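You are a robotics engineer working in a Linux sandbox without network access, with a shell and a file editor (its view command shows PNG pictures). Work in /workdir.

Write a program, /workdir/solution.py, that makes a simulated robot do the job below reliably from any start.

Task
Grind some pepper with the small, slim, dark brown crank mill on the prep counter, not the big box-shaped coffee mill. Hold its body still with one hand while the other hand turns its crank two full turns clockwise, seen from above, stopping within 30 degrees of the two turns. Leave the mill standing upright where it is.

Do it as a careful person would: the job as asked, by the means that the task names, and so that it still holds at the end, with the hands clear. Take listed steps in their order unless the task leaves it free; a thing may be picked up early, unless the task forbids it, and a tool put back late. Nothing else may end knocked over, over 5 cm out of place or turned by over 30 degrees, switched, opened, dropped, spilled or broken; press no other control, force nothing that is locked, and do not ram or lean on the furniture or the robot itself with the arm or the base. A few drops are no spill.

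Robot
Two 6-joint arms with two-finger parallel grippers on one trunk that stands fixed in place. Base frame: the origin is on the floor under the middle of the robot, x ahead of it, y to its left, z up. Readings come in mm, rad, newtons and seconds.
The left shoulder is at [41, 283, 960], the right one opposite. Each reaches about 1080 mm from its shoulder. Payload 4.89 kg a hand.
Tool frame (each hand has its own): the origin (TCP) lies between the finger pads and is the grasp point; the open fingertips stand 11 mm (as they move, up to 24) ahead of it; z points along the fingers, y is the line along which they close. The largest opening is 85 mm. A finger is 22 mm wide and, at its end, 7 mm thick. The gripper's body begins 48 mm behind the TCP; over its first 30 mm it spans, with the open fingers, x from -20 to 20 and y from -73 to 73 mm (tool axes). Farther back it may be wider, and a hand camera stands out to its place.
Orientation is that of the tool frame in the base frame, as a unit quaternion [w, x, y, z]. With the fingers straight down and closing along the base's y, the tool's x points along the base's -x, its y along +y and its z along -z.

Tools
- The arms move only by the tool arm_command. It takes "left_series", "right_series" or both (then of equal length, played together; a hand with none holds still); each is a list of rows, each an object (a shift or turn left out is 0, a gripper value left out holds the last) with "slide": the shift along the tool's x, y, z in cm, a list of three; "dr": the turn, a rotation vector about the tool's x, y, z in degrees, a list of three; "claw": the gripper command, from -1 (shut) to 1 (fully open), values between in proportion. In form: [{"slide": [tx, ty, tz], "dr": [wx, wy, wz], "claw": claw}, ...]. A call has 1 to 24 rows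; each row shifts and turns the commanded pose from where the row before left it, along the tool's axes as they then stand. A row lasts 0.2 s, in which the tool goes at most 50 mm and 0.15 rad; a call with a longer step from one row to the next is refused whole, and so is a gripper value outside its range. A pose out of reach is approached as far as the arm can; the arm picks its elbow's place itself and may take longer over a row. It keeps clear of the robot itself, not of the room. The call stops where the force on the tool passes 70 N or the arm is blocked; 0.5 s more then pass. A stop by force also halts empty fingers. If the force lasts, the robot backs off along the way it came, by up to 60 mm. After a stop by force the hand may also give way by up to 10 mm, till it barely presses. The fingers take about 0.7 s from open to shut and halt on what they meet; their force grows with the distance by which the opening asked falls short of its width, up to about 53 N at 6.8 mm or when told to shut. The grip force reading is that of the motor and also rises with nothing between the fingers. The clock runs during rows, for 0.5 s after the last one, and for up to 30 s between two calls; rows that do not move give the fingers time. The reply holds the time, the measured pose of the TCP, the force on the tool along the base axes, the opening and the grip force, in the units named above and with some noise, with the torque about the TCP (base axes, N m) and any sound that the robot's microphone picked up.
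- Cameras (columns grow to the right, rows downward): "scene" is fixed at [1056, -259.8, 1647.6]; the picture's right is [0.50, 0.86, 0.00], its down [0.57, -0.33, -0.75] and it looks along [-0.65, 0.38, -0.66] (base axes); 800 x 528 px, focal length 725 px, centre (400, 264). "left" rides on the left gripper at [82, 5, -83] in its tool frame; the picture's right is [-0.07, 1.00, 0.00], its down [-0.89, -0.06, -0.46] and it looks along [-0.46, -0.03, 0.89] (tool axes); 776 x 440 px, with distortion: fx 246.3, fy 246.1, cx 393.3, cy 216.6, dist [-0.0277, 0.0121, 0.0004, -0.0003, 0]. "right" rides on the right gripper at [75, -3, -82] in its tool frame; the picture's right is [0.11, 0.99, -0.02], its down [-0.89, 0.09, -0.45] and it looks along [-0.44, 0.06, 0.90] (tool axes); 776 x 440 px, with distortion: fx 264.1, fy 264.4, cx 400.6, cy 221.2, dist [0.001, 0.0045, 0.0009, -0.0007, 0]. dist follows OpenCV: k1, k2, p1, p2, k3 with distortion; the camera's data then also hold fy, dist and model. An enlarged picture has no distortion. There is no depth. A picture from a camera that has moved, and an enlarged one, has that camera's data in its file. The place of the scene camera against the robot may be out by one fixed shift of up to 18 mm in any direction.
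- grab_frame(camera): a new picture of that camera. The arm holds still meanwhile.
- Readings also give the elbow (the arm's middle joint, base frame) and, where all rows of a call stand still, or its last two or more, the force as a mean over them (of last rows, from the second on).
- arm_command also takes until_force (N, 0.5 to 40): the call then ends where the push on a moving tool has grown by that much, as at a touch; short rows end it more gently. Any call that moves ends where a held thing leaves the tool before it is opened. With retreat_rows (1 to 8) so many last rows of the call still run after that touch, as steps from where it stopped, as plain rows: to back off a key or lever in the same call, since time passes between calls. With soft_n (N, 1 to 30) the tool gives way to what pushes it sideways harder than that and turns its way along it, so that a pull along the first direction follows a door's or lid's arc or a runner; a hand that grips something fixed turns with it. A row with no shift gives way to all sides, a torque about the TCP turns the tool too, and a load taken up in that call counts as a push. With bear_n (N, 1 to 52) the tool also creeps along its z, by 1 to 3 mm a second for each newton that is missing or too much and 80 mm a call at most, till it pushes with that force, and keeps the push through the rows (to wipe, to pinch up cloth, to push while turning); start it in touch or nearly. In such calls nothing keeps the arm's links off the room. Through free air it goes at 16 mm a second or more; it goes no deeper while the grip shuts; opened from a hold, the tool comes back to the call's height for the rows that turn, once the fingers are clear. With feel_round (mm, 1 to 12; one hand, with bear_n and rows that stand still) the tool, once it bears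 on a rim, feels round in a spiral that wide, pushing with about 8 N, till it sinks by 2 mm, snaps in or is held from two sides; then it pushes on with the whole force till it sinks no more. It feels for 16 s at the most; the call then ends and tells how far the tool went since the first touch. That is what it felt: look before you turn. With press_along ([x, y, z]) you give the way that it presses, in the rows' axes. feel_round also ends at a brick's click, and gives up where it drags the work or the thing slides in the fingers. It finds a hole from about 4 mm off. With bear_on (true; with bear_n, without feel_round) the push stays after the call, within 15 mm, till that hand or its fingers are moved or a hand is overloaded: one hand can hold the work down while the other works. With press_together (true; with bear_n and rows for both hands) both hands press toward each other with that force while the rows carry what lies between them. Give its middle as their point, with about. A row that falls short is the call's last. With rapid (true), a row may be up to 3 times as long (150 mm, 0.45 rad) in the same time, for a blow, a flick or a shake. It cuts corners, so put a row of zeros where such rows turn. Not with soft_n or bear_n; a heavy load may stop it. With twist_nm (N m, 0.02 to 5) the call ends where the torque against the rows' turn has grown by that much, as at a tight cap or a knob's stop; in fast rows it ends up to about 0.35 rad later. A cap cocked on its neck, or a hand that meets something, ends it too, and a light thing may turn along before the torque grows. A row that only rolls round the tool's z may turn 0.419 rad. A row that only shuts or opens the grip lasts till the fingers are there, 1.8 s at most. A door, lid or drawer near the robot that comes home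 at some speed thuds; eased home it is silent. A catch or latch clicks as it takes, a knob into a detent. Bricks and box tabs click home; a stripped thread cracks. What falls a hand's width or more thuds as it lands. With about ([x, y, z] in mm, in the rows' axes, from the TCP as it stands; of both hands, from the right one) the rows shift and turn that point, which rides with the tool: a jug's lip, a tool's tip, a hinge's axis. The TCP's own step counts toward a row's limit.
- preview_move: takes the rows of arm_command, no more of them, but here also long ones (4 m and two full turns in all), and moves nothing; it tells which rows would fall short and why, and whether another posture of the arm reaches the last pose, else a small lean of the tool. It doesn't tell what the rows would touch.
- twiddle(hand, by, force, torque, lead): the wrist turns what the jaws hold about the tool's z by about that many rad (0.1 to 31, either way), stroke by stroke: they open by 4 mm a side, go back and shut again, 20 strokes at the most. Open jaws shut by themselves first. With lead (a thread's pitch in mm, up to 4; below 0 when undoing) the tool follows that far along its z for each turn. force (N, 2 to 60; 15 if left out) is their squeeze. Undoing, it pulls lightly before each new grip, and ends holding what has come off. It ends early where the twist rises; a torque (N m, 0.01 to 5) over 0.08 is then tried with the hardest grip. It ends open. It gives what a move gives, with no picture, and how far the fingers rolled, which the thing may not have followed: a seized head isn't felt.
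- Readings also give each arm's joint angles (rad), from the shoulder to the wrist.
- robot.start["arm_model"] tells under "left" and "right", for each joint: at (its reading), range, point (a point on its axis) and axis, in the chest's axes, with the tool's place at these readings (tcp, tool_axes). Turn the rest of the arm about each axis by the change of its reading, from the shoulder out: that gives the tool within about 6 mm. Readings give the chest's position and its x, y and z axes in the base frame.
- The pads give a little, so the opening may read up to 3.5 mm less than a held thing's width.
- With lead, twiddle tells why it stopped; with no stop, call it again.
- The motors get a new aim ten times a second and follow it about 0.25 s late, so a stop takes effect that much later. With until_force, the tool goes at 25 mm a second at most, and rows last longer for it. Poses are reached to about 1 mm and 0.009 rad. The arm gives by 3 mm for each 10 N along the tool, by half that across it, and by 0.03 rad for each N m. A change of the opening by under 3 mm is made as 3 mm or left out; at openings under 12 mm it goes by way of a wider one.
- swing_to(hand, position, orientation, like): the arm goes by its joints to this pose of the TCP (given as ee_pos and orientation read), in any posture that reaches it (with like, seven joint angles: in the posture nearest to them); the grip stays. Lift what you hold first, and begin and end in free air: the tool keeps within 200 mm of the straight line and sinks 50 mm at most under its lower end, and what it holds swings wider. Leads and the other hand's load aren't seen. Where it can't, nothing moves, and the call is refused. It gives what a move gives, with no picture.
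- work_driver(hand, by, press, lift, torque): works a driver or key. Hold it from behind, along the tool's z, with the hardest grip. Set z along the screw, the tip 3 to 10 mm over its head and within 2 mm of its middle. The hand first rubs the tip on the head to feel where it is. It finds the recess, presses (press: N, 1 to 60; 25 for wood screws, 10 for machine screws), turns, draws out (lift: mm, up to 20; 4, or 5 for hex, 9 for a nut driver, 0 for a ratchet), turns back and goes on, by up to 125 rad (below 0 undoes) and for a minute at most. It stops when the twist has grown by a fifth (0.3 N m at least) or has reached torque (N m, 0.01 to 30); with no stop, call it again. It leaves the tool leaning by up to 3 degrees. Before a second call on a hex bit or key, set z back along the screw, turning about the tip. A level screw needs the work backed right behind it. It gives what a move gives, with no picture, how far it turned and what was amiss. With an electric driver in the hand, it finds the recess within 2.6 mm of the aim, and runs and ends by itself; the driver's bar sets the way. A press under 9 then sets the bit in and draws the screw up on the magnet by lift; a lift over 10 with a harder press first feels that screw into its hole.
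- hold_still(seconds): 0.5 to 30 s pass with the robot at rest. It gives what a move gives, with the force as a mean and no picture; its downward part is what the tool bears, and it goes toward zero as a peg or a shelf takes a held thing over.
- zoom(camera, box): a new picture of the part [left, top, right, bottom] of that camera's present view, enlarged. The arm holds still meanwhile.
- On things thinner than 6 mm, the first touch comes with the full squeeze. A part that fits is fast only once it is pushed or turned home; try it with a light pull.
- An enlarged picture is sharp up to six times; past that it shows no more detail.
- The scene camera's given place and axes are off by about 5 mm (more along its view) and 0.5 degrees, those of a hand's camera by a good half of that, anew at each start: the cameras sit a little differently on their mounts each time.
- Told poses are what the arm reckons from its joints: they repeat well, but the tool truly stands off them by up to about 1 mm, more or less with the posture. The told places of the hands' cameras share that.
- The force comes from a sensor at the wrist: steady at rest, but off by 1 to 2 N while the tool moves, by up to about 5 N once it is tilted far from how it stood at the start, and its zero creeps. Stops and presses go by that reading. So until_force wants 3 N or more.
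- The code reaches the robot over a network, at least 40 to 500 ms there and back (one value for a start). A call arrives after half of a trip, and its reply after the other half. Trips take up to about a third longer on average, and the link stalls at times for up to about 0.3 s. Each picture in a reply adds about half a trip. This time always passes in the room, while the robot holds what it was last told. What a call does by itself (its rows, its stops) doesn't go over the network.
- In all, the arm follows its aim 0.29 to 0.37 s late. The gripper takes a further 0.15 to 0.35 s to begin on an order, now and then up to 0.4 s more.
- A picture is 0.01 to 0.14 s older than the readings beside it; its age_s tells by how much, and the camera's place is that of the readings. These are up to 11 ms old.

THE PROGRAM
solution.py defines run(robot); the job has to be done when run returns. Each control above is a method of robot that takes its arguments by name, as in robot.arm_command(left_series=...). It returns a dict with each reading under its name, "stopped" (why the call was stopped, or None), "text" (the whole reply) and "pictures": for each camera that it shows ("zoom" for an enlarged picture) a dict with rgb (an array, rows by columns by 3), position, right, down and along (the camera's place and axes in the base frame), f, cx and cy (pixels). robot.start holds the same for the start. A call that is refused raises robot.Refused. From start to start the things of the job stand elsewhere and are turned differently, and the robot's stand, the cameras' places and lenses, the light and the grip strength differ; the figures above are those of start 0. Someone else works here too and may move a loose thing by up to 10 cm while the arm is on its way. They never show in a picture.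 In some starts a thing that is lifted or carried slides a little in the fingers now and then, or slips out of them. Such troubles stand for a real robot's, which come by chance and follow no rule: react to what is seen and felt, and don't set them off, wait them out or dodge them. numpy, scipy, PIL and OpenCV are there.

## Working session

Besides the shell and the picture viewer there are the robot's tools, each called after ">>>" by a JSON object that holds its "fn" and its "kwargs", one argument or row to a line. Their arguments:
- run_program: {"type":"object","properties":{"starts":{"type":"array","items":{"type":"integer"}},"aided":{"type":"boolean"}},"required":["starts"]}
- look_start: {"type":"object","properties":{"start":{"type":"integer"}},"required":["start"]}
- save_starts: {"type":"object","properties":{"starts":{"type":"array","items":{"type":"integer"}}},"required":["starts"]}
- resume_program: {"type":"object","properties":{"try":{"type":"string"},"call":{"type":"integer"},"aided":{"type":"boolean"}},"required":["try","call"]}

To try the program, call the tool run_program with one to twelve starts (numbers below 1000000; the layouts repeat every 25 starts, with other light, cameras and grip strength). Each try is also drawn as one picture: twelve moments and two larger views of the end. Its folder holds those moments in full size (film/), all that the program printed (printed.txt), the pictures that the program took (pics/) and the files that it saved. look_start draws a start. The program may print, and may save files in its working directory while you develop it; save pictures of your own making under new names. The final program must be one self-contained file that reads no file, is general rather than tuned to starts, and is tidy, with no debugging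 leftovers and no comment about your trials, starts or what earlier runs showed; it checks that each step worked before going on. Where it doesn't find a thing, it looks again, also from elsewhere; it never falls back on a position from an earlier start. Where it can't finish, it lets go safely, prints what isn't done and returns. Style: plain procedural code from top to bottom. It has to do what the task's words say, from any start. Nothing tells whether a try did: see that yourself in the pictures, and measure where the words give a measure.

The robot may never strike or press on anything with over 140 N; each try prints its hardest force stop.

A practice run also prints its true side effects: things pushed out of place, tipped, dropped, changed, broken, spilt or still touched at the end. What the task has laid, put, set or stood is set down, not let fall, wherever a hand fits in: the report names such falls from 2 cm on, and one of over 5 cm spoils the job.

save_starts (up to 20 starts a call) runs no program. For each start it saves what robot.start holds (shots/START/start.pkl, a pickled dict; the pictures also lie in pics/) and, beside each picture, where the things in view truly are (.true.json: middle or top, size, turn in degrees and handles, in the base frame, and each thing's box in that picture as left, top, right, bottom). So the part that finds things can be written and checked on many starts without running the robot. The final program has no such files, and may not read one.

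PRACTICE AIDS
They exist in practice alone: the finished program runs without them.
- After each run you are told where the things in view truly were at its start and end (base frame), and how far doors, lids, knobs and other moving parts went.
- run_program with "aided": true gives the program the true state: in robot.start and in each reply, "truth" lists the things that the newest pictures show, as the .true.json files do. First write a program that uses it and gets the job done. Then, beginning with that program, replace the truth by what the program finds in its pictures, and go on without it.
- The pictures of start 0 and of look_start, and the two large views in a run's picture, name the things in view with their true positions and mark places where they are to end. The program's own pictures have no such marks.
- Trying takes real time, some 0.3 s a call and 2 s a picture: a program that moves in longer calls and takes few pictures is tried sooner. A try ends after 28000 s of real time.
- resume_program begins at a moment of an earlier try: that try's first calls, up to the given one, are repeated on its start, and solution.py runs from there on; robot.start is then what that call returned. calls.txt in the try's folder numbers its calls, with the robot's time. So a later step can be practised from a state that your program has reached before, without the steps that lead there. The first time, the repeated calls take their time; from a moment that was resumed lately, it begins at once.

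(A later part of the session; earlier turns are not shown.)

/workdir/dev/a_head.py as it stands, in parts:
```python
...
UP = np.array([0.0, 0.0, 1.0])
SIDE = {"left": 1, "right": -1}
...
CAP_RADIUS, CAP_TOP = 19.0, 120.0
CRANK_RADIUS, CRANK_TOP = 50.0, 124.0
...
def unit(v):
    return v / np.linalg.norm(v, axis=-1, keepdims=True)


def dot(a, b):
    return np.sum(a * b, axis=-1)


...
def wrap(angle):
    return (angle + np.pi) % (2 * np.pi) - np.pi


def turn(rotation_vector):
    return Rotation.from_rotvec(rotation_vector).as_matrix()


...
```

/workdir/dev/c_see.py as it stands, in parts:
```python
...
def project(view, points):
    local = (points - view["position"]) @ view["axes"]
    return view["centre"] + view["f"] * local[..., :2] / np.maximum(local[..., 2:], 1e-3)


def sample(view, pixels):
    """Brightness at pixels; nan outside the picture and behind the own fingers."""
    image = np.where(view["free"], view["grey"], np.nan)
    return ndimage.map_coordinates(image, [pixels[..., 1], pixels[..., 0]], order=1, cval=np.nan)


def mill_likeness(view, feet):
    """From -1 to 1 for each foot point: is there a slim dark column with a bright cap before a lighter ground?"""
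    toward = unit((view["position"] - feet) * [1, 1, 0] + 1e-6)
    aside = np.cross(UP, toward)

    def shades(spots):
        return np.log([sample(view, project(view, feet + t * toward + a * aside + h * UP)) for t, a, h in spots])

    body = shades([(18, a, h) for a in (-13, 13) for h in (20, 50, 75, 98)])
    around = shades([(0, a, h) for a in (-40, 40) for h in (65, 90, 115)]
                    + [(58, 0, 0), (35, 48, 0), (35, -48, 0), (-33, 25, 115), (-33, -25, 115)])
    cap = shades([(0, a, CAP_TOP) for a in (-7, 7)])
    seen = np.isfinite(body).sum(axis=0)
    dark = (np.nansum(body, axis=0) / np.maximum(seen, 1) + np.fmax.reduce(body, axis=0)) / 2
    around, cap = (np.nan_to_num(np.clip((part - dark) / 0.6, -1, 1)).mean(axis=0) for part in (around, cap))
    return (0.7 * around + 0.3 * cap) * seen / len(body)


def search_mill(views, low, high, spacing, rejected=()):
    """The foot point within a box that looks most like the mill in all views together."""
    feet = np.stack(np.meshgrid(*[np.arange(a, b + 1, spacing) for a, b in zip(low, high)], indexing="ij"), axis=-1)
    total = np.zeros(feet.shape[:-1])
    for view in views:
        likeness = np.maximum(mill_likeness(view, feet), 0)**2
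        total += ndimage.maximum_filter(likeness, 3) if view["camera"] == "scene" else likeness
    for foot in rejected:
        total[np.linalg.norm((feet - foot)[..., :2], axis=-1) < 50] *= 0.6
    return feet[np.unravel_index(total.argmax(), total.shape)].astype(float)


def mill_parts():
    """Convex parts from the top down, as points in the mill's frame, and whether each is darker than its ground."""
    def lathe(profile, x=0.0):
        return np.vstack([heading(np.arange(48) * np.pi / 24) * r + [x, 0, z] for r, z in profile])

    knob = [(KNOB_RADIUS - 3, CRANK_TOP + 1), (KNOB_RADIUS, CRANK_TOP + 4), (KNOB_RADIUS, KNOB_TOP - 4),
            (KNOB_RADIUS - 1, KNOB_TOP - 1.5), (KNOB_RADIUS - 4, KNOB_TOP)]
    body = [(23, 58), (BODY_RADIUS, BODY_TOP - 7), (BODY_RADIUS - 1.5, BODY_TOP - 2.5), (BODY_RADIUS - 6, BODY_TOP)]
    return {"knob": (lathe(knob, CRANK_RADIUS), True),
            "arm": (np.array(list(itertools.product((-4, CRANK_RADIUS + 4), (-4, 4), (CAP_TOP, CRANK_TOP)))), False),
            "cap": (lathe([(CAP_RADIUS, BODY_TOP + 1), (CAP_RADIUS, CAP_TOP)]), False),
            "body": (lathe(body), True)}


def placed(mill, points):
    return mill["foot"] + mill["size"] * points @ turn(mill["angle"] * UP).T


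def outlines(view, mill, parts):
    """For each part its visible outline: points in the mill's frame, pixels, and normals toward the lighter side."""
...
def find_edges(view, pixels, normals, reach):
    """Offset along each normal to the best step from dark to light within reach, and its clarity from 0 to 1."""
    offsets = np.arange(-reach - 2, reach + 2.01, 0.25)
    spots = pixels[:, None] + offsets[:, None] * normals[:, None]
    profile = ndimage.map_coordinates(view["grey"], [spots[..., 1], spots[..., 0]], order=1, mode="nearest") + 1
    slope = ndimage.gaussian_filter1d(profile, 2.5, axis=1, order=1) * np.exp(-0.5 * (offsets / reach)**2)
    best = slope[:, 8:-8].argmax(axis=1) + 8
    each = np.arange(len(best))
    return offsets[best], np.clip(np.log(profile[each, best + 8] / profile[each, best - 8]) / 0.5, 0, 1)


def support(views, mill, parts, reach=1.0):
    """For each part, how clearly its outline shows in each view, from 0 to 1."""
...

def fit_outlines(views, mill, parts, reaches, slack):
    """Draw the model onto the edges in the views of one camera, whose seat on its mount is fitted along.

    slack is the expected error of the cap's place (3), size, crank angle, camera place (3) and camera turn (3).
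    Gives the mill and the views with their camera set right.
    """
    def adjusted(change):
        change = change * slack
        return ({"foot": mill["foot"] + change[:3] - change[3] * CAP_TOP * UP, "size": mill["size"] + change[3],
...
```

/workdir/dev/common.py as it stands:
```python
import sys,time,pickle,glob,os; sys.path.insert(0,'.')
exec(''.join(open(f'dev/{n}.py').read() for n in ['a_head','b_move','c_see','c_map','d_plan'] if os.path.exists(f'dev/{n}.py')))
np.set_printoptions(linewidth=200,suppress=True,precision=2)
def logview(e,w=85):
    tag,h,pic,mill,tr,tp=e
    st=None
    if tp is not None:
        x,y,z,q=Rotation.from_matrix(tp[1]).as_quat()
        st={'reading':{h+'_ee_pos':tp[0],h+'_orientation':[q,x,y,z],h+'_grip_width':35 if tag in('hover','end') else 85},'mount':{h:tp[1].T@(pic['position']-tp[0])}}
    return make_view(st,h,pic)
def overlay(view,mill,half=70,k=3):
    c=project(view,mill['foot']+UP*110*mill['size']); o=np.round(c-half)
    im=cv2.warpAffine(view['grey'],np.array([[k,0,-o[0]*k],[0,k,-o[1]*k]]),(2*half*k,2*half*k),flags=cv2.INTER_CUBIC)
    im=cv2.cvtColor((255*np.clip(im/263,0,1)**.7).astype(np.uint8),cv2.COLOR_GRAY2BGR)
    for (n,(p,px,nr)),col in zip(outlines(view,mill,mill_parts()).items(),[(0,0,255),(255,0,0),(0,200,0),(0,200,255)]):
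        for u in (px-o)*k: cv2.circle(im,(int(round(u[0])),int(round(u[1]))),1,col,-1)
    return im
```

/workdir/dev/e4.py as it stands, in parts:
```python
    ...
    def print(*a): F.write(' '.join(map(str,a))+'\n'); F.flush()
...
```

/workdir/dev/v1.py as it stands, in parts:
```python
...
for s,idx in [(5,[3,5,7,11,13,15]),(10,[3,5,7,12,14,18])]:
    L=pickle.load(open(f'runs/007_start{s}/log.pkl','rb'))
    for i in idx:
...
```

View /workdir/v.png

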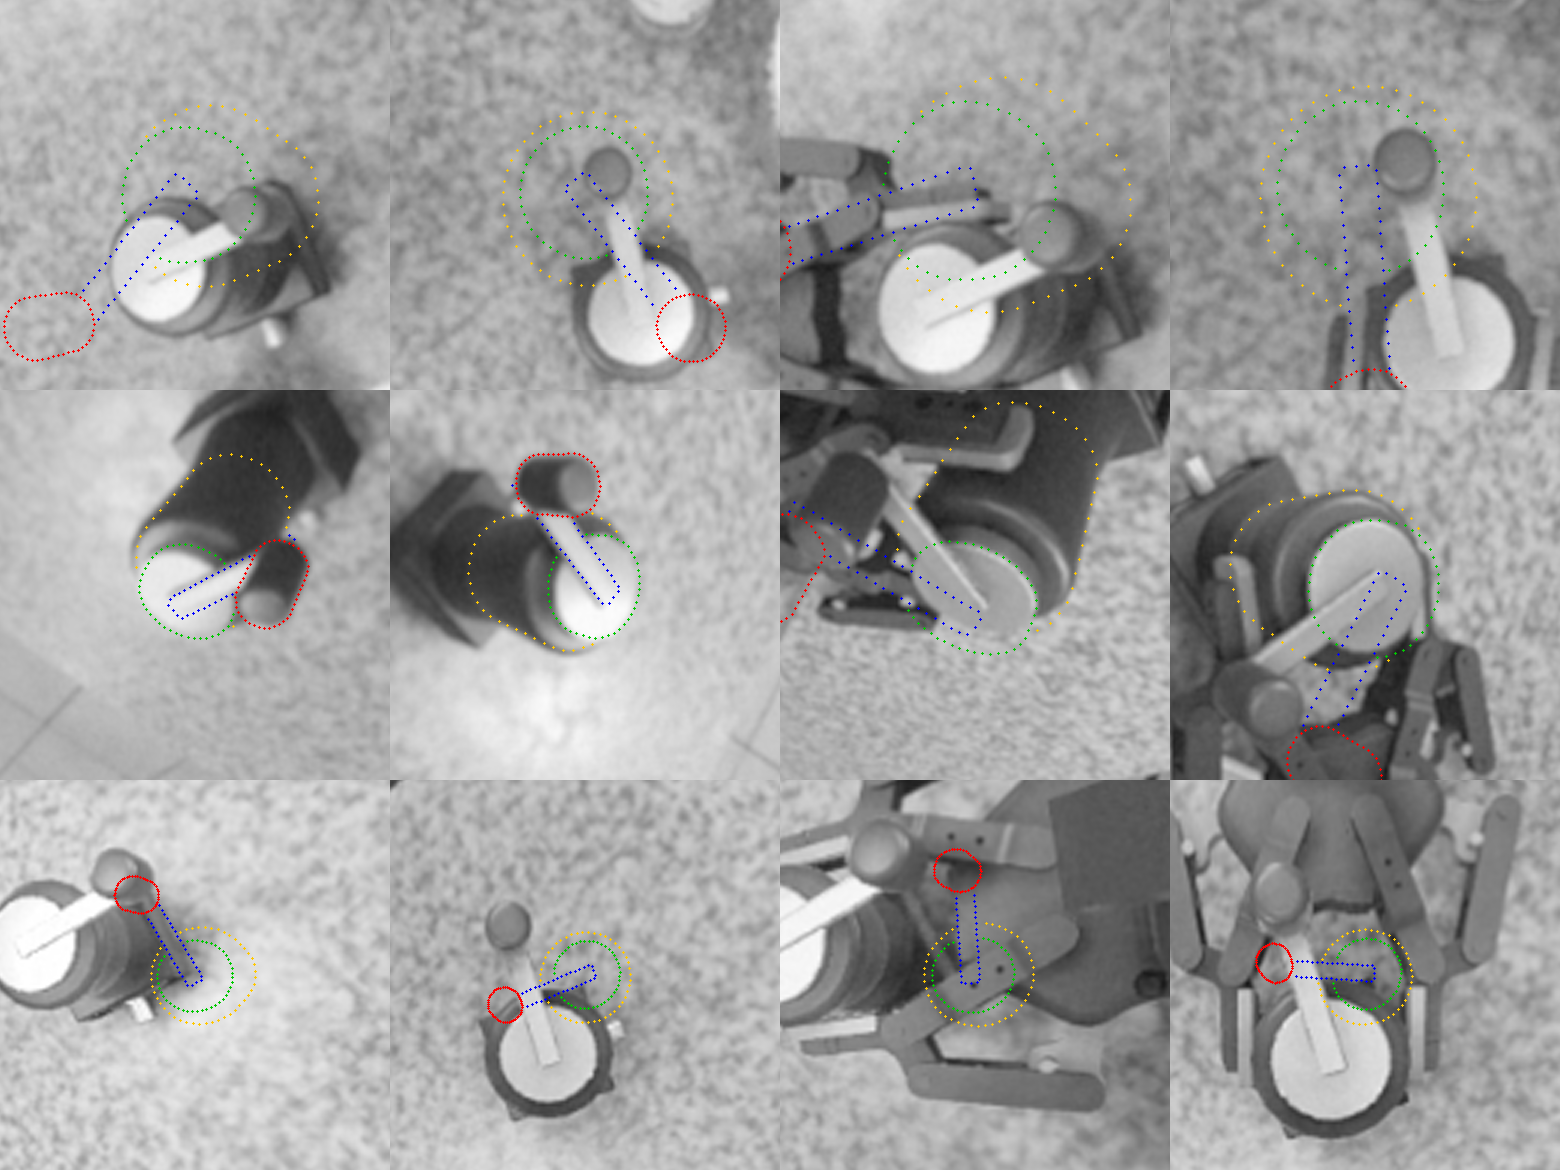

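```bash
cd /workdir; python3 - <<'E'
s=open('dev/c_see.py').read()
s=s.replace('''def sample(view, pixels):
    """Brightness at pixels; nan outside the picture and behind the own fingers."""
    image = np.where(view["free"], view["grey"], np.nan)
    return ndimage.map_coordinates(image, [pixels[..., 1], pixels[..., 0]], order=1, cval=np.nan)
''','''def sample(image, pixels, outside=0.0):
    return ndimage.map_coordinates(image, [pixels[..., 1], pixels[..., 0]], order=1, cval=outside)


def lattice(low, high, spacing):
    return np.stack(np.meshgrid(*[np.arange(a, b + 0.01, spacing) for a, b in zip(low, high)], indexing="ij"), axis=-1)


def best_of(points, scores):
    return points[np.unravel_index(scores.argmax(), scores.shape)]
''')
s=s.replace('''    aside = np.cross(UP, toward)
''','''    aside = np.cross(UP, toward)
    image = np.log(np.where(view["free"], view["grey"], np.nan))
''')
s=s.replace('''np.log([sample(view, project(view, feet + t * toward + a * aside + h * UP)) for t, a, h in spots])''','''np.array([sample(image, project(view, feet + t * toward + a * aside + h * UP), np.nan)
                         for t, a, h in spots])''')
a=s.index('def search_mill'); b=s.index('def mill_parts')
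s=s[:a]+'''def search_mill(views, rejected):
    """The foot point within the arms' reach that looks most like the mill in all views together."""
    feet = lattice((240, -500, 760), (1080, 500, 1040), 10)
    total = np.zeros(feet.shape[:-1])
    for view in views:
        likeness = np.maximum(mill_likeness(view, feet), 0)**2
        total += ndimage.maximum_filter(likeness, 3) if view["camera"] == "scene" else likeness
    for foot in rejected:
        total[np.linalg.norm((feet - foot)[..., :2], axis=-1) < 50] *= 0.6
    return best_of(feet, total)


'''+s[b:]
s=s.replace('''    spots = pixels[:, None] + offsets[:, None] * normals[:, None]
    profile = ndimage.map_coordinates(view["grey"], [spots[..., 1], spots[..., 0]], order=1, mode="nearest") + 1
''','''    profile = sample(view["grey"], pixels[:, None] + offsets[:, None] * normals[:, None]) + 1
''')
a=s.index('def fit_outlines')
s=s[:a]+'''def cap_of(mill):
    return mill["foot"] + CAP_TOP * mill["size"] * UP


def outline_scores(view, mill, parts):
    """For each pixel, how well the model's outline meets edges when it is shifted to have its cap there."""
    slopes = np.array([ndimage.gaussian_filter(np.log(view["grey"] + 1), 1.2, order) for order in ((0, 1), (1, 0))])
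    slopes /= np.sqrt((slopes**2).sum(axis=0) + 0.1**2)
    _, pixels, normals = (np.vstack(column) for column in zip(*outlines(view, mill, parts).values()))
    offsets = np.clip(np.round(pixels - project(view, cap_of(mill))), -300, 300).astype(int)
    half = abs(offsets).max()
    stencil = np.zeros((2 * half + 1, 2 * half + 1, 2), np.float32)
    np.add.at(stencil, (offsets[:, 1] + half, offsets[:, 0] + half), normals / len(normals))
    return sum(cv2.filter2D(slopes[k], -1, stencil[..., k], borderType=cv2.BORDER_CONSTANT) for k in (0, 1))


def outline_shift(view, mill, parts, limit):
    """The shift in pixels, worth limit mm at most, that best lays the model's outline on the picture."""
    reach = np.ceil(limit * view["f"] / np.linalg.norm(cap_of(mill) - view["position"]))
    shifts = lattice((-reach, -reach), (reach, reach), 1)
    return best_of(shifts, sample(outline_scores(view, mill, parts), project(view, cap_of(mill)) + shifts))


def fit_outlines(views, mill, parts, doubt, shift_limit=7):
    """Draw the model onto the edges in the views of one camera, whose seat on its mount is fitted along.

    doubt is the expected error of the cap's place (3 values), of the size and of the crank angle.
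    Gives the mill and the views with their camera set right.
    """
    scale = np.concatenate([doubt, [2.5] * 3, [0.005] * 3])

    def adjusted(change):
        change = change * scale
        return ({"foot": mill["foot"] + change[:3] - change[3] * CAP_TOP * UP, "size": mill["size"] + change[3],
                 "angle": mill["angle"] + change[4]},
                [{**view, "position": view["position"] + view["axes"] @ change[5:8],
                  "axes": view["axes"] @ turn(change[8:])} for view in views])

    def misfit(change, matches, tolerance):
        model, cameras = adjusted(change)
        errors = [PRIOR * change]
        for index, points, targets, normals, clarity in matches:
            error = dot(project(cameras[index], placed(model, points)) - targets, normals) / tolerance
            errors.append(clarity * np.sign(error) * np.sqrt(np.log1p(error**2)))
        return np.concatenate(errors)

    change = np.zeros(len(scale))
    for stage, reach in enumerate((3, 3, 2, 2)):
        model, cameras = adjusted(change)
        matches = []
        for index, view in enumerate(cameras):
            shift = outline_shift(view, model, parts, shift_limit) if stage == 0 else 0
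            for points, pixels, normals in outlines(view, model, parts).values():
                offsets, clarity = find_edges(view, pixels + shift, normals, reach)
                matches.append((index, points, pixels + shift + offsets[:, None] * normals, normals, clarity))
        change = least_squares(misfit, change, args=(matches, 2 if stage == 0 else reach / 3), max_nfev=15).x
    return adjusted(change)

PRIOR = 2
def fit_mill(views, guess, known):
    """Place, size and crank angle of the mill from close views of one camera, and those views set right.

    With known, the guess is an earlier measurement; else it may be off by some centimetres.
    """
    parts = mill_parts()
    round_parts = {name: parts[name] for name in ("cap", "body")}
    doubt = [5, 5, 2, 0.005, 0.2] if known else [20, 20, 20, 0.05, 0.2]
    if not known:
        caps = lattice(cap_of(guess) - 60, cap_of(guess) + 60, 3)
        sizes = np.arange(0.85, 1.16, 0.05)
        scores = np.array([sum(sample(ndimage.maximum_filter(outline_scores(view, {**guess, "size": size}, round_parts), 3),
                                      project(view, caps)) for view in views) for size in sizes])
        size = best_of(sizes, scores.max(axis=(1, 2, 3)))
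        guess = {**guess, "foot": best_of(caps, scores.max(axis=0)) - CAP_TOP * size * UP, "size": size}
    mill, cameras = fit_outlines(views, guess, round_parts, doubt)
    crank = {name: parts[name] for name in ("knob", "arm")}
    mill["angle"] = max(np.radians(np.arange(0, 360, 3)),
                        key=lambda angle: sum(support(cameras, {**mill, "angle": angle}, crank).values()).sum())
    mill, cameras = fit_outlines(views, {**(guess if known else mill), "angle": mill["angle"]}, parts, doubt)
    marks = support(cameras, mill, parts)
    mill["marks"] = marks
    return mill, cameras

'''
open('dev/c_see.py','w').write(s)
E
cat > dev/t_fit.py <<'E'
exec(open('dev/common.py').read())
def rep(tag,m,T): print('  ',tag,m['foot']-T['foot'],'capz %.1f s %.3f a %.1f'%(cap_of(m)[2]-cap_of(T)[2],m['size']-T['size'],np.degrees(wrap(m['angle']-T['angle']))),*['%s %.2f/%.2f'%(k,v.min(),v.mean()) for k,v in m['marks'].items()])
for d in sorted(glob.glob(sys.argv[1])):
    L=pickle.load(open(d+'/log.pkl','rb')); T=L[0][3]
    f=search_mill([logview(e) for e in L[:5]],[])
    print(d,'coarse',f-T['foot']); m={'foot':f,'size':1.,'angle':0.}
    for tag in ['look','look2']:
        E=[e for e in L if e[0]==tag]; V=[logview(e) for e in E]; T=E[0][3]
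        m,C=fit_mill(V,m,tag=='look2'); rep(tag,m,T)
        if tag=='look':
            for e in L:
                if e[0] in('pre','at'):
                    m2,C=fit_outlines([logview(e)],m,mill_parts(),[20,20,.5,.002,.05],12); m2['marks']=support(C,m2,mill_parts()); rep('  '+e[0],m2,T)
E
time python3 dev/t_fit.py 'runs/007_*'
```

```text
runs/007_start0 coarse [ 1.  4. -4.]
   look [1.41 1.29 0.71] capz 1.2 s 0.004 a -2.5 knob 0.90/0.97 arm 0.20/0.38 cap 0.63/0.81 body 0.52/0.61
     pre [-6.77  0.12  0.58] capz 1.1 s 0.004 a -1.4 knob 0.65/0.65 arm 0.55/0.55 cap 0.40/0.40 body 0.66/0.66
     at [-0.82  0.02  0.73] capz 1.3 s 0.004 a -1.8 knob 0.37/0.37 arm 0.51/0.51 cap 0.52/0.52 body 0.34/0.34
   look2 [0.14 2.22 1.  ] capz 1.5 s 0.004 a -0.8 knob 0.65/0.88 arm 0.35/0.50 cap 0.74/0.85 body 0.47/0.59
runs/007_start10 coarse [-1.  2.  2.]
   look [ 0.86 -0.84  0.06] capz 1.3 s 0.010 a 0.4 knob 0.33/0.71 arm 0.25/0.42 cap 0.88/0.96 body 0.49/0.60
     pre [0.72 4.82 0.01] capz 1.3 s 0.010 a 1.1 knob 0.72/0.72 arm 0.45/0.45 cap 0.63/0.63 body 0.73/0.73
     at [0.03 3.32 0.04] capz 1.3 s 0.010 a 0.2 knob 0.64/0.64 arm 0.42/0.42 cap 0.58/0.58 body 0.63/0.63
   look2 [ 0.51 -0.56  0.55] capz 1.4 s 0.007 a 0.9 knob 0.45/0.74 arm 0.30/0.46 cap 0.94/0.99 body 0.33/0.51
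runs/007_start4 coarse [ 7. -5. -4.]
   look [0.07 0.29 1.45] capz 1.8 s 0.003 a 0.1 knob 0.75/0.92 arm 0.21/0.40 cap 0.78/0.92 body 0.52/0.63
     pre [4.46 0.38 1.52] capz 1.9 s 0.003 a -1.2 knob 0.55/0.55 arm 0.52/0.52 cap 0.62/0.62 body 0.64/0.64
     at [5.52 0.09 1.48] capz 1.8 s 0.003 a -0.9 knob 0.77/0.77 arm 0.40/0.40 cap 0.73/0.73 body 0.54/0.54
   look2 [0.   0.8  0.88] capz 1.0 s 0.001 a -0.5 knob 0.81/0.93 arm 0.28/0.49 cap 0.95/0.98 body 0.40/0.49
runs/007_start5 coarse [4. 2. 4.]
   look [ 0.49  1.89 -0.65] capz 1.0 s 0.013 a 1.9 knob 0.82/0.88 arm 0.30/0.41 cap 0.44/0.58 body 0.53/0.58
     pre [-2.08 -2.87 -0.86] capz 0.7 s 0.013 a -2.2 knob 0.81/0.81 arm 0.35/0.35 cap 0.52/0.52 body 0.72/0.72
     at [-1.53  1.39 -0.66] capz 0.9 s 0.013 a -1.1 knob 0.49/0.49 arm 0.46/0.46 cap 0.25/0.25 body 0.58/0.58
   look2 [ 0.42 -1.93 -1.16] capz 0.0 s 0.010 a -1.7 knob 0.43/0.54 arm 0.14/0.38 cap 0.44/0.64 body 0.41/0.50
runs/007_start7 coarse [  8.   4. -12.]
   look [0.82 0.81 0.5 ] capz 1.7 s 0.010 a -0.5 knob 0.28/0.77 arm 0.47/0.52 cap 0.96/0.99 body 0.50/0.63
     pre [-4.37  8.58  0.39] capz 1.6 s 0.010 a 3.6 knob 0.92/0.92 arm 0.21/0.21 cap 0.41/0.41 body 0.47/0.47
     at [ 0.66 -2.04  0.52] capz 1.8 s 0.010 a 2.8 knob 0.49/0.49 arm 0.41/0.41 cap 0.53/0.53 body 0.64/0.64
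   look2 [0.23 0.1  0.74] capz 1.8 s 0.008 a 0.1 knob 0.27/0.80 arm 0.55/0.60 cap 0.99/1.00 body 0.32/0.49
runs/007_start8 coarse [-4. -7. -2.]
   look [-0.21 -0.14  2.12] capz 4.9 s 0.023 a -0.4 knob 0.60/0.71 arm 0.12/0.33 cap 0.79/0.92 body 0.48/0.74
     pre [-0.63 -0.25  2.04] capz 4.9 s 0.023 a -0.7 knob 0.42/0.42 arm 0.48/0.48 cap 0.62/0.62 body 0.71/0.71
     at [-1.53  0.68  2.06] capz 4.9 s 0.023 a -1.2 knob 0.21/0.21 arm 0.33/0.33 cap 0.47/0.47 body 0.53/0.53
   look2 [-1.04 -0.41  0.53] capz 3.4 s 0.024 a 0.4 knob 0.35/0.41 arm 0.43/0.50 cap 0.83/0.96 body 0.37/0.65
real	0m38.844s
user	0m41.100s
sys	0m1.095s
```

```bash
cd /workdir; cat > dev/t_shape.py <<'E'
exec(open('dev/common.py').read())
parts=mill_parts(); G=[]; ims=[]
runs=sorted(glob.glob('runs/007_*'))
for ri,d in enumerate(runs):
    L=pickle.load(open(d+'/log.pkl','rb')); T=L[0][3]
    for h in SIDE:
        E=[e for e in L if e[0] in('look','look2','pre','at','hover') and e[1]==h]
        V=[logview(e) for e in E]
        m,C=fit_outlines(V,T,parts,[.5,.5,.5,.004,.02])
        M=[]
        for e,v in zip(E,C):
            if e[0]=='pre' and len(ims)<3: ims.append(overlay(v,m,85,3))
            for n,(p,px,nr) in outlines(v,m,parts).items():
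                o,c=find_edges(v,px,nr,2.5); k=c>.4
                if k.any(): M.append((v,n,p[k],(px+o[:,None]*nr)[k],nr[k],c[k]))
        G.append((ri,T,M))
names=['knob_r','knob_top','knob_bot','R','arm_w','arm_z','cap_r','cap_top','cap_bot','body_r','waist_r','body_top']
def deform(n,p,x):
    p=p.copy(); z=p[:,2].copy()
    if n=='knob':
        p+=unit((p-[CRANK_RADIUS,0,0])*[1,1,0])*x[0]; p[:,2]+=np.interp(z,[128,147],[x[2],x[1]]); p[:,0]+=x[3]
    if n=='arm': p[:,1]*=1+x[4]/4; p[:,2]+=x[5]
    if n=='cap': p+=unit(p*[1,1,0])*x[6]; p[:,2]+=np.interp(z,[111,120],[x[8],x[7]])
    if n=='body': p+=unit(p*[1,1,0])*np.interp(z,[58,103],[x[10],x[9]])[:,None]; p[:,2]+=x[11]*(z>100)
    return p
def res(x):
    o=[x[:12]/5,x[12:]*3]; b=12+5*len(runs)
    for gi,(ri,T,M) in enumerate(G):
        y=x[12+5*ri:17+5*ri]; m={'foot':T['foot']+y[:3]*.6,'size':T['size']+y[3]*.003,'angle':T['angle']+y[4]*.02}
        c=x[b+6*gi:b+6*gi+6]; Rr=turn(c[3:]*.005)
        for v,n,p,t,nr,w in M:
            vv={**v,'position':v['position']+v['axes']@c[:3]*2.5,'axes':v['axes']@Rr}
            e=dot(project(vv,placed(m,deform(n,p,x)))-t,nr); o.append(w*np.sign(e)*np.sqrt(np.log1p(e**2)))
    return np.concatenate(o)
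r=least_squares(res,np.zeros(12+5*len(runs)+6*len(G)),max_nfev=12)
print(dict(zip(names,r.x[:12].round(2).tolist()))); print(r.x[12:12+5*len(runs)].reshape(-1,5)*[.6,.6,.6,.3,1.15])
cv2.imwrite('v.png',np.hstack(ims))
E
time python3 dev/t_shape.py
```

```text
{'knob_r': -0.33, 'knob_top': 0.51, 'knob_bot': -0.3, 'R': -0.24, 'arm_w': 0.14, 'arm_z': 1.83, 'cap_r': 0.32, 'cap_top': 0.4, 'cap_bot': 2.07, 'body_r': 1.0, 'waist_r': -0.27, 'body_top': 1.93}
[[ 0.65  1.1   0.1   0.07 -0.73]
 [ 0.46 -0.33  0.07 -0.01  0.31]
 [ 0.33  0.74 -0.31  0.01 -0.38]
 [-0.37 -0.34 -0.04 -0.1  -0.41]
 [-0.03  0.31  0.23  0.04 -0.23]
 [-0.75 -0.77  0.08 -0.01 -0.41]]
real	0m29.854s
user	0m35.695s
sys	0m0.677s
```

View /workdir/v.png

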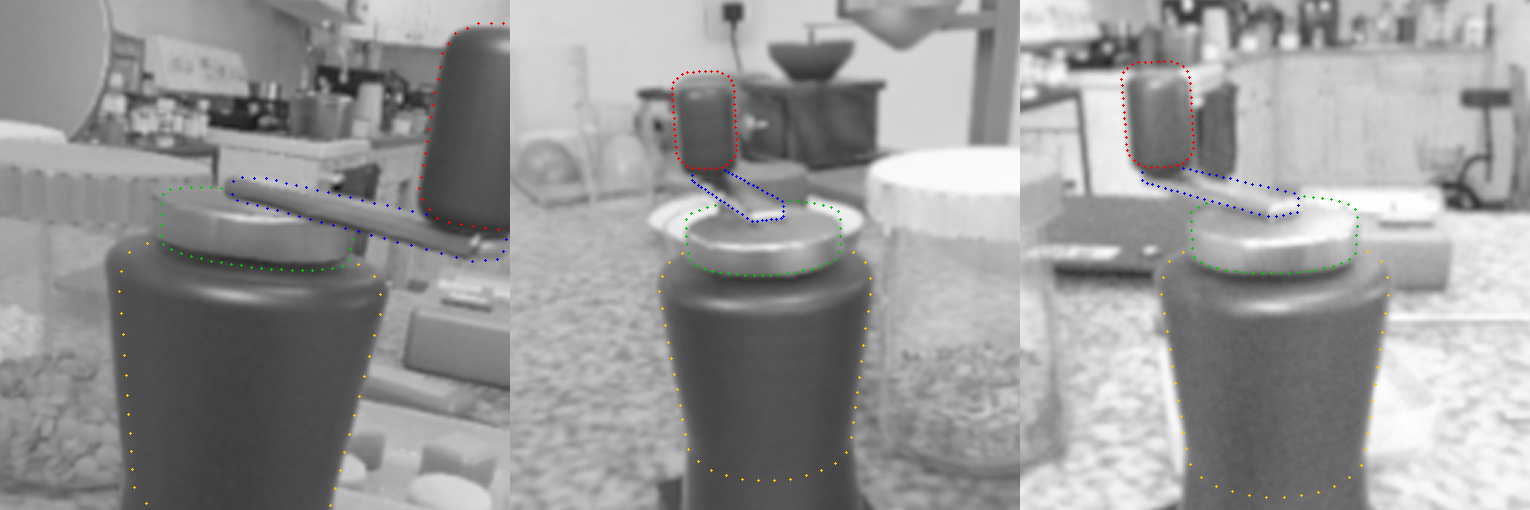

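```bash
cd /workdir && ls dev runs && cat dev/a_head.py dev/b_move.py
```

```text
dev:
a_head.py
b_move.py
c_see.py
common.py
d_plan.py
e1.py
e2.py
e3.py
e4.py
grid.py
lib0.py
mont.py
t2.py
t_fit.py
t_plan.py
t_shape.py
v1.py

runs:
003_start11
004_start11
005_start11
006_start1
006_start11
006_start3
007_start0
007_start10
007_start4
007_start5
007_start7
007_start8
"""Hold the pepper mill with one hand and turn its crank twice clockwise with the other.

Lengths are in mm and angles in rad, in the base frame unless a comment says otherwise.
"""
import itertools

import cv2
import numpy as np
from scipy import ndimage
from scipy.optimize import least_squares
from scipy.spatial.distance import cdist
from scipy.spatial.transform import Rotation

UP = np.array([0.0, 0.0, 1.0])
SIDE = {"left": 1, "right": -1}
OTHER = {"left": "right", "right": "left"}
TWO_TURNS = 4 * np.pi

# The mill at size 1. Heights count from its foot.
BODY_RADIUS, BODY_TOP = 27.0, 110.0
CAP_RADIUS, CAP_TOP = 19.0, 120.0
CRANK_RADIUS, CRANK_TOP = 50.0, 124.0
KNOB_RADIUS, KNOB_TOP = 9.0, 151.0

# The right arm; the left one is its mirror image.
SHOULDER = np.array([60.0, -420.0, 960.0])
UPPER_ARM, FOREARM, WRIST_OFFSET, WRIST_LINK, HAND_LENGTH = 425.0, 392.0, 133.7, 100.0, 242.0
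FULL_OPENING = 85.0

# Balls (x, y, z, radius in the tool frame) that cover a half-open hand without its camera.
HAND_BALLS = np.array(
    [(0, side * y, z, r) for side in (1, -1) for y, z, r in
     [(18, 12, 13), (18, -4, 13), (18, -26, 18), (38, -27, 15), (47, -48, 14), (55, -71, 14), (20, -68, 26)]]
    + [(0, 0, z, 42) for z in (-125, -160, -200, -242)]
    + [(-33, 0, -92, 21), (-33, 0, -110, 21), (55, 0, -115, 13)], float)

HOLD_DEPTH = 9.0     # the mill's axis lies this far ahead of the holding hand's TCP
HOLD_RUN_UP = 85.0   # the holding hand comes down this far behind its grip
HOLD_LIFT = 190.0    # from this height
HOVER = 70.0         # the cranking hand comes down on the knob from this height
STEP = np.radians(15)


class Trouble(Exception):
    """A step of the job did not work."""


# ---------------------------------------------------------------- geometry

def unit(v):
    return v / np.linalg.norm(v, axis=-1, keepdims=True)


def dot(a, b):
    return np.sum(a * b, axis=-1)


def heading(angle):
    return np.stack([np.cos(angle), np.sin(angle), np.zeros_like(angle)], axis=-1)


def wrap(angle):
    return (angle + np.pi) % (2 * np.pi) - np.pi


def turn(rotation_vector):
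    return Rotation.from_rotvec(rotation_vector).as_matrix()


def tool_axes(yaw, lean):
    """Tool axes with a level closing line and the fingers leant from straight down toward yaw."""
    z = heading(yaw) * np.sin(lean) - UP * np.cos(lean)
    y = heading(yaw + np.pi / 2)
    return np.stack([np.cross(y, z), y, z], axis=-1)


def shoulder(hand):
    return SHOULDER * [1, -SIDE[hand], 1]


def bearing(hand, point):
    x, y, _ = point - shoulder(hand)
    return np.arctan2(y, x)


def posture(hand, position, axes, wrist_over=False):
    """Joint angles for tool poses, whether they are well within range, and balls that cover the arm.

    With wrist_over the wrist is folded so that it stands above a level hand.
    """
    mirror = np.array([1.0, -SIDE[hand], 1.0])
    x, y, z = np.moveaxis(axes * np.outer(mirror, mirror), -1, 0)
    wrist = position * mirror - SHOULDER - HAND_LENGTH * z
    radius = np.maximum(np.hypot(wrist[..., 0], wrist[..., 1]), WRIST_OFFSET)
    pan = np.arctan2(wrist[..., 1], wrist[..., 0]) - np.arcsin(WRIST_OFFSET / radius)
    out, across = heading(pan), heading(pan + np.pi / 2)
    fold = -1 if wrist_over else 1
    bend = fold * np.arccos(np.clip(dot(z, across), -1, 1))
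    link = fold * unit(np.cross(z, across) + 1e-9)
    pitch = np.arctan2(-link[..., 2], dot(link, out))
    roll = np.arctan2(dot(link, y), -dot(link, x))
    joint = wrist - WRIST_LINK * link
    far, high = dot(joint, out), joint[..., 2]
    elbow = np.arccos(np.clip((far**2 + high**2 - UPPER_ARM**2 - FOREARM**2) / (2 * UPPER_ARM * FOREARM), -1, 1))
    lift = np.arctan2(far, high) - np.arctan2(FOREARM * np.sin(elbow), UPPER_ARM + FOREARM * np.cos(elbow))
    nod = lift + elbow - pitch
    angles = np.stack([pan, lift, 0 * pan, elbow, nod, bend, roll], axis=-1)
    easy = ((radius > 245) & (wrist[..., 0] > 70) & (elbow > 0.4) & (elbow < 2.65) & (nod > -1.0) & (nod < 3.3)
            & (abs(bend) > 0.4) & (abs(bend) < 2.5) & (abs(roll) < 2.85))
    upper = UPPER_ARM * (out * np.sin(lift)[..., None] + UP * np.cos(lift)[..., None])
    lower = joint - WRIST_OFFSET * across
    centres = ([wrist + (joint - wrist) * t for t in (0.5, 1.15)]
               + [lower + across * d for d in (-15, 65)]
               + [upper + (lower - upper) * t for t in (0, 0.2, 0.4, 0.6, 0.8)]
               + [upper * t + WRIST_OFFSET * across for t in (0, 0.25, 0.5, 0.75, 1)])
    centres = (np.stack(centres, axis=-2) + SHOULDER) * mirror
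    return angles, easy, np.concatenate([centres, np.full_like(centres[..., :1], 62.0)], axis=-1)


def occupied(state, hand, position, axes, wrist_over=False):
    """Whether tool poses are in easy reach, and balls that cover hand, camera and arm there."""
    _, easy, arm = posture(hand, position, axes, wrist_over)
    camera = [[*(state["mount"][hand] + [4, y, -17]), 17] for y in (-8, 8)]
    balls = np.vstack([HAND_BALLS, camera])
    centres = position[..., None, :] + balls[:, :3] @ np.swapaxes(axes, -1, -2)
    radii = np.broadcast_to(balls[:, 3:], centres[..., :1].shape)
    return easy, np.concatenate([np.concatenate([centres, radii], axis=-1), arm], axis=-2)


def gap(moving, fixed):
    """Least distance between each of several sets of balls and one fixed set."""
    flat = moving.reshape(-1, 4)
    nearest = (cdist(flat[:, :3], fixed[:, :3]) - fixed[:, 3]).min(axis=1) - flat[:, 3]
    return nearest.reshape(moving.shape[:-1]).min(axis=-1)


# ---------------------------------------------------------------- moving

def tool_pose(state, hand):
    w, x, y, z = state["reading"][hand + "_orientation"]
    return np.array(state["reading"][hand + "_ee_pos"], float), Rotation.from_quat([x, y, z, w]).as_matrix()


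def take_reading(state, reply):
    """Keep a reply's readings. After a stop the hands are commanded from where they stand."""
    state["reading"] = reply
    if reply["stopped"]:
        state["aim"] = {hand: tool_pose(state, hand) for hand in SIDE}
        raise Trouble(reply["stopped"])


def follow(state, hand, poses):
    """Move a hand from its commanded pose through the given poses, one row each."""
    rows = [{"slide": (axes.T @ (goal - position) / 10).tolist(),
             "dr": Rotation.from_matrix(axes.T @ goal_axes).as_rotvec(degrees=True).tolist()}
            for (position, axes), (goal, goal_axes) in itertools.pairwise([state["aim"][hand], *poses])]
    for first in range(0, len(rows), 24):
        take_reading(state, state["robot"].arm_command(**{hand + "_series": rows[first:first + 24]}))
        state["aim"][hand] = poses[first:first + 24][-1]


def slide(state, hand, shift, pace=25.0):
    """Shift a hand along a straight line, by at most pace mm a row."""
    position, axes = state["aim"][hand]
    shares = np.linspace(0, 1, int(np.linalg.norm(shift) / pace) + 2)[1:]
    follow(state, hand, [(position + share * shift, axes) for share in shares])


def orbit(state, hand, centre, angle):
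    """Turn a hand about the upright line through centre."""
    position, axes = state["aim"][hand]
    spins = turn(np.linspace(0, angle, int(abs(angle) / 0.13) + 2)[1:, None] * UP)
    follow(state, hand, [(centre + spin @ (position - centre), spin @ axes) for spin in spins])


def swing(state, hand, position, axes, wrist_over=False):
    """Go through free air by the joints."""
    x, y, z, w = Rotation.from_matrix(axes).as_quat().tolist()
    take_reading(state, state["robot"].swing_to(hand=hand, position=position.tolist(), orientation=[w, x, y, z],
                                                like=posture(hand, position, axes, wrist_over)[0].tolist()))
    state["aim"][hand] = position, axes


def set_opening(state, hand, opening):
    """Drive the fingers toward an opening; gives the opening that they reached."""
    rows = [{"claw": float(2 * opening / FULL_OPENING - 1)}, {}]
    take_reading(state, state["robot"].arm_command(**{hand + "_series": rows}))
    return state["reading"][hand + "_grip_width"]


def park(state, hand, lean=np.radians(30)):
    """Put a hand high on its own side, looking over the counter."""
    swing(state, hand, np.array([410.0, 290.0 * SIDE[hand], 1320.0]), tool_axes(-0.5 * SIDE[hand], lean))


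def view_pose(state, hand, mill, distance, slant, roll):
    """The steepest pose in reach, and clear of the other arm, from which the hand's camera sees the mill."""
    other = OTHER[hand]
    folded = state["reading"][other + "_joint angles"][5] < 0
    other_balls = occupied(state, other, *tool_pose(state, other), wrist_over=folded)[1]
    cap = mill["foot"] + CAP_TOP * mill["size"] * UP
    for lean, swerve in itertools.product(np.radians(np.arange(0, 61, 10)), (0, -0.5 * SIDE[hand])):
        sight = tool_axes(bearing(hand, cap) + swerve, lean) @ turn([slant, 0, 0]) @ turn([0, 0, roll])
        axes = sight @ turn([0, np.radians(15), 0])
        position = cap - distance * sight[:, 2] - axes @ state["mount"][hand]
        easy, balls = occupied(state, hand, position, axes)
        if easy and gap(balls, other_balls) > 25 and position[2] > cap[2] + 90:
            return position, axes
    return None
```

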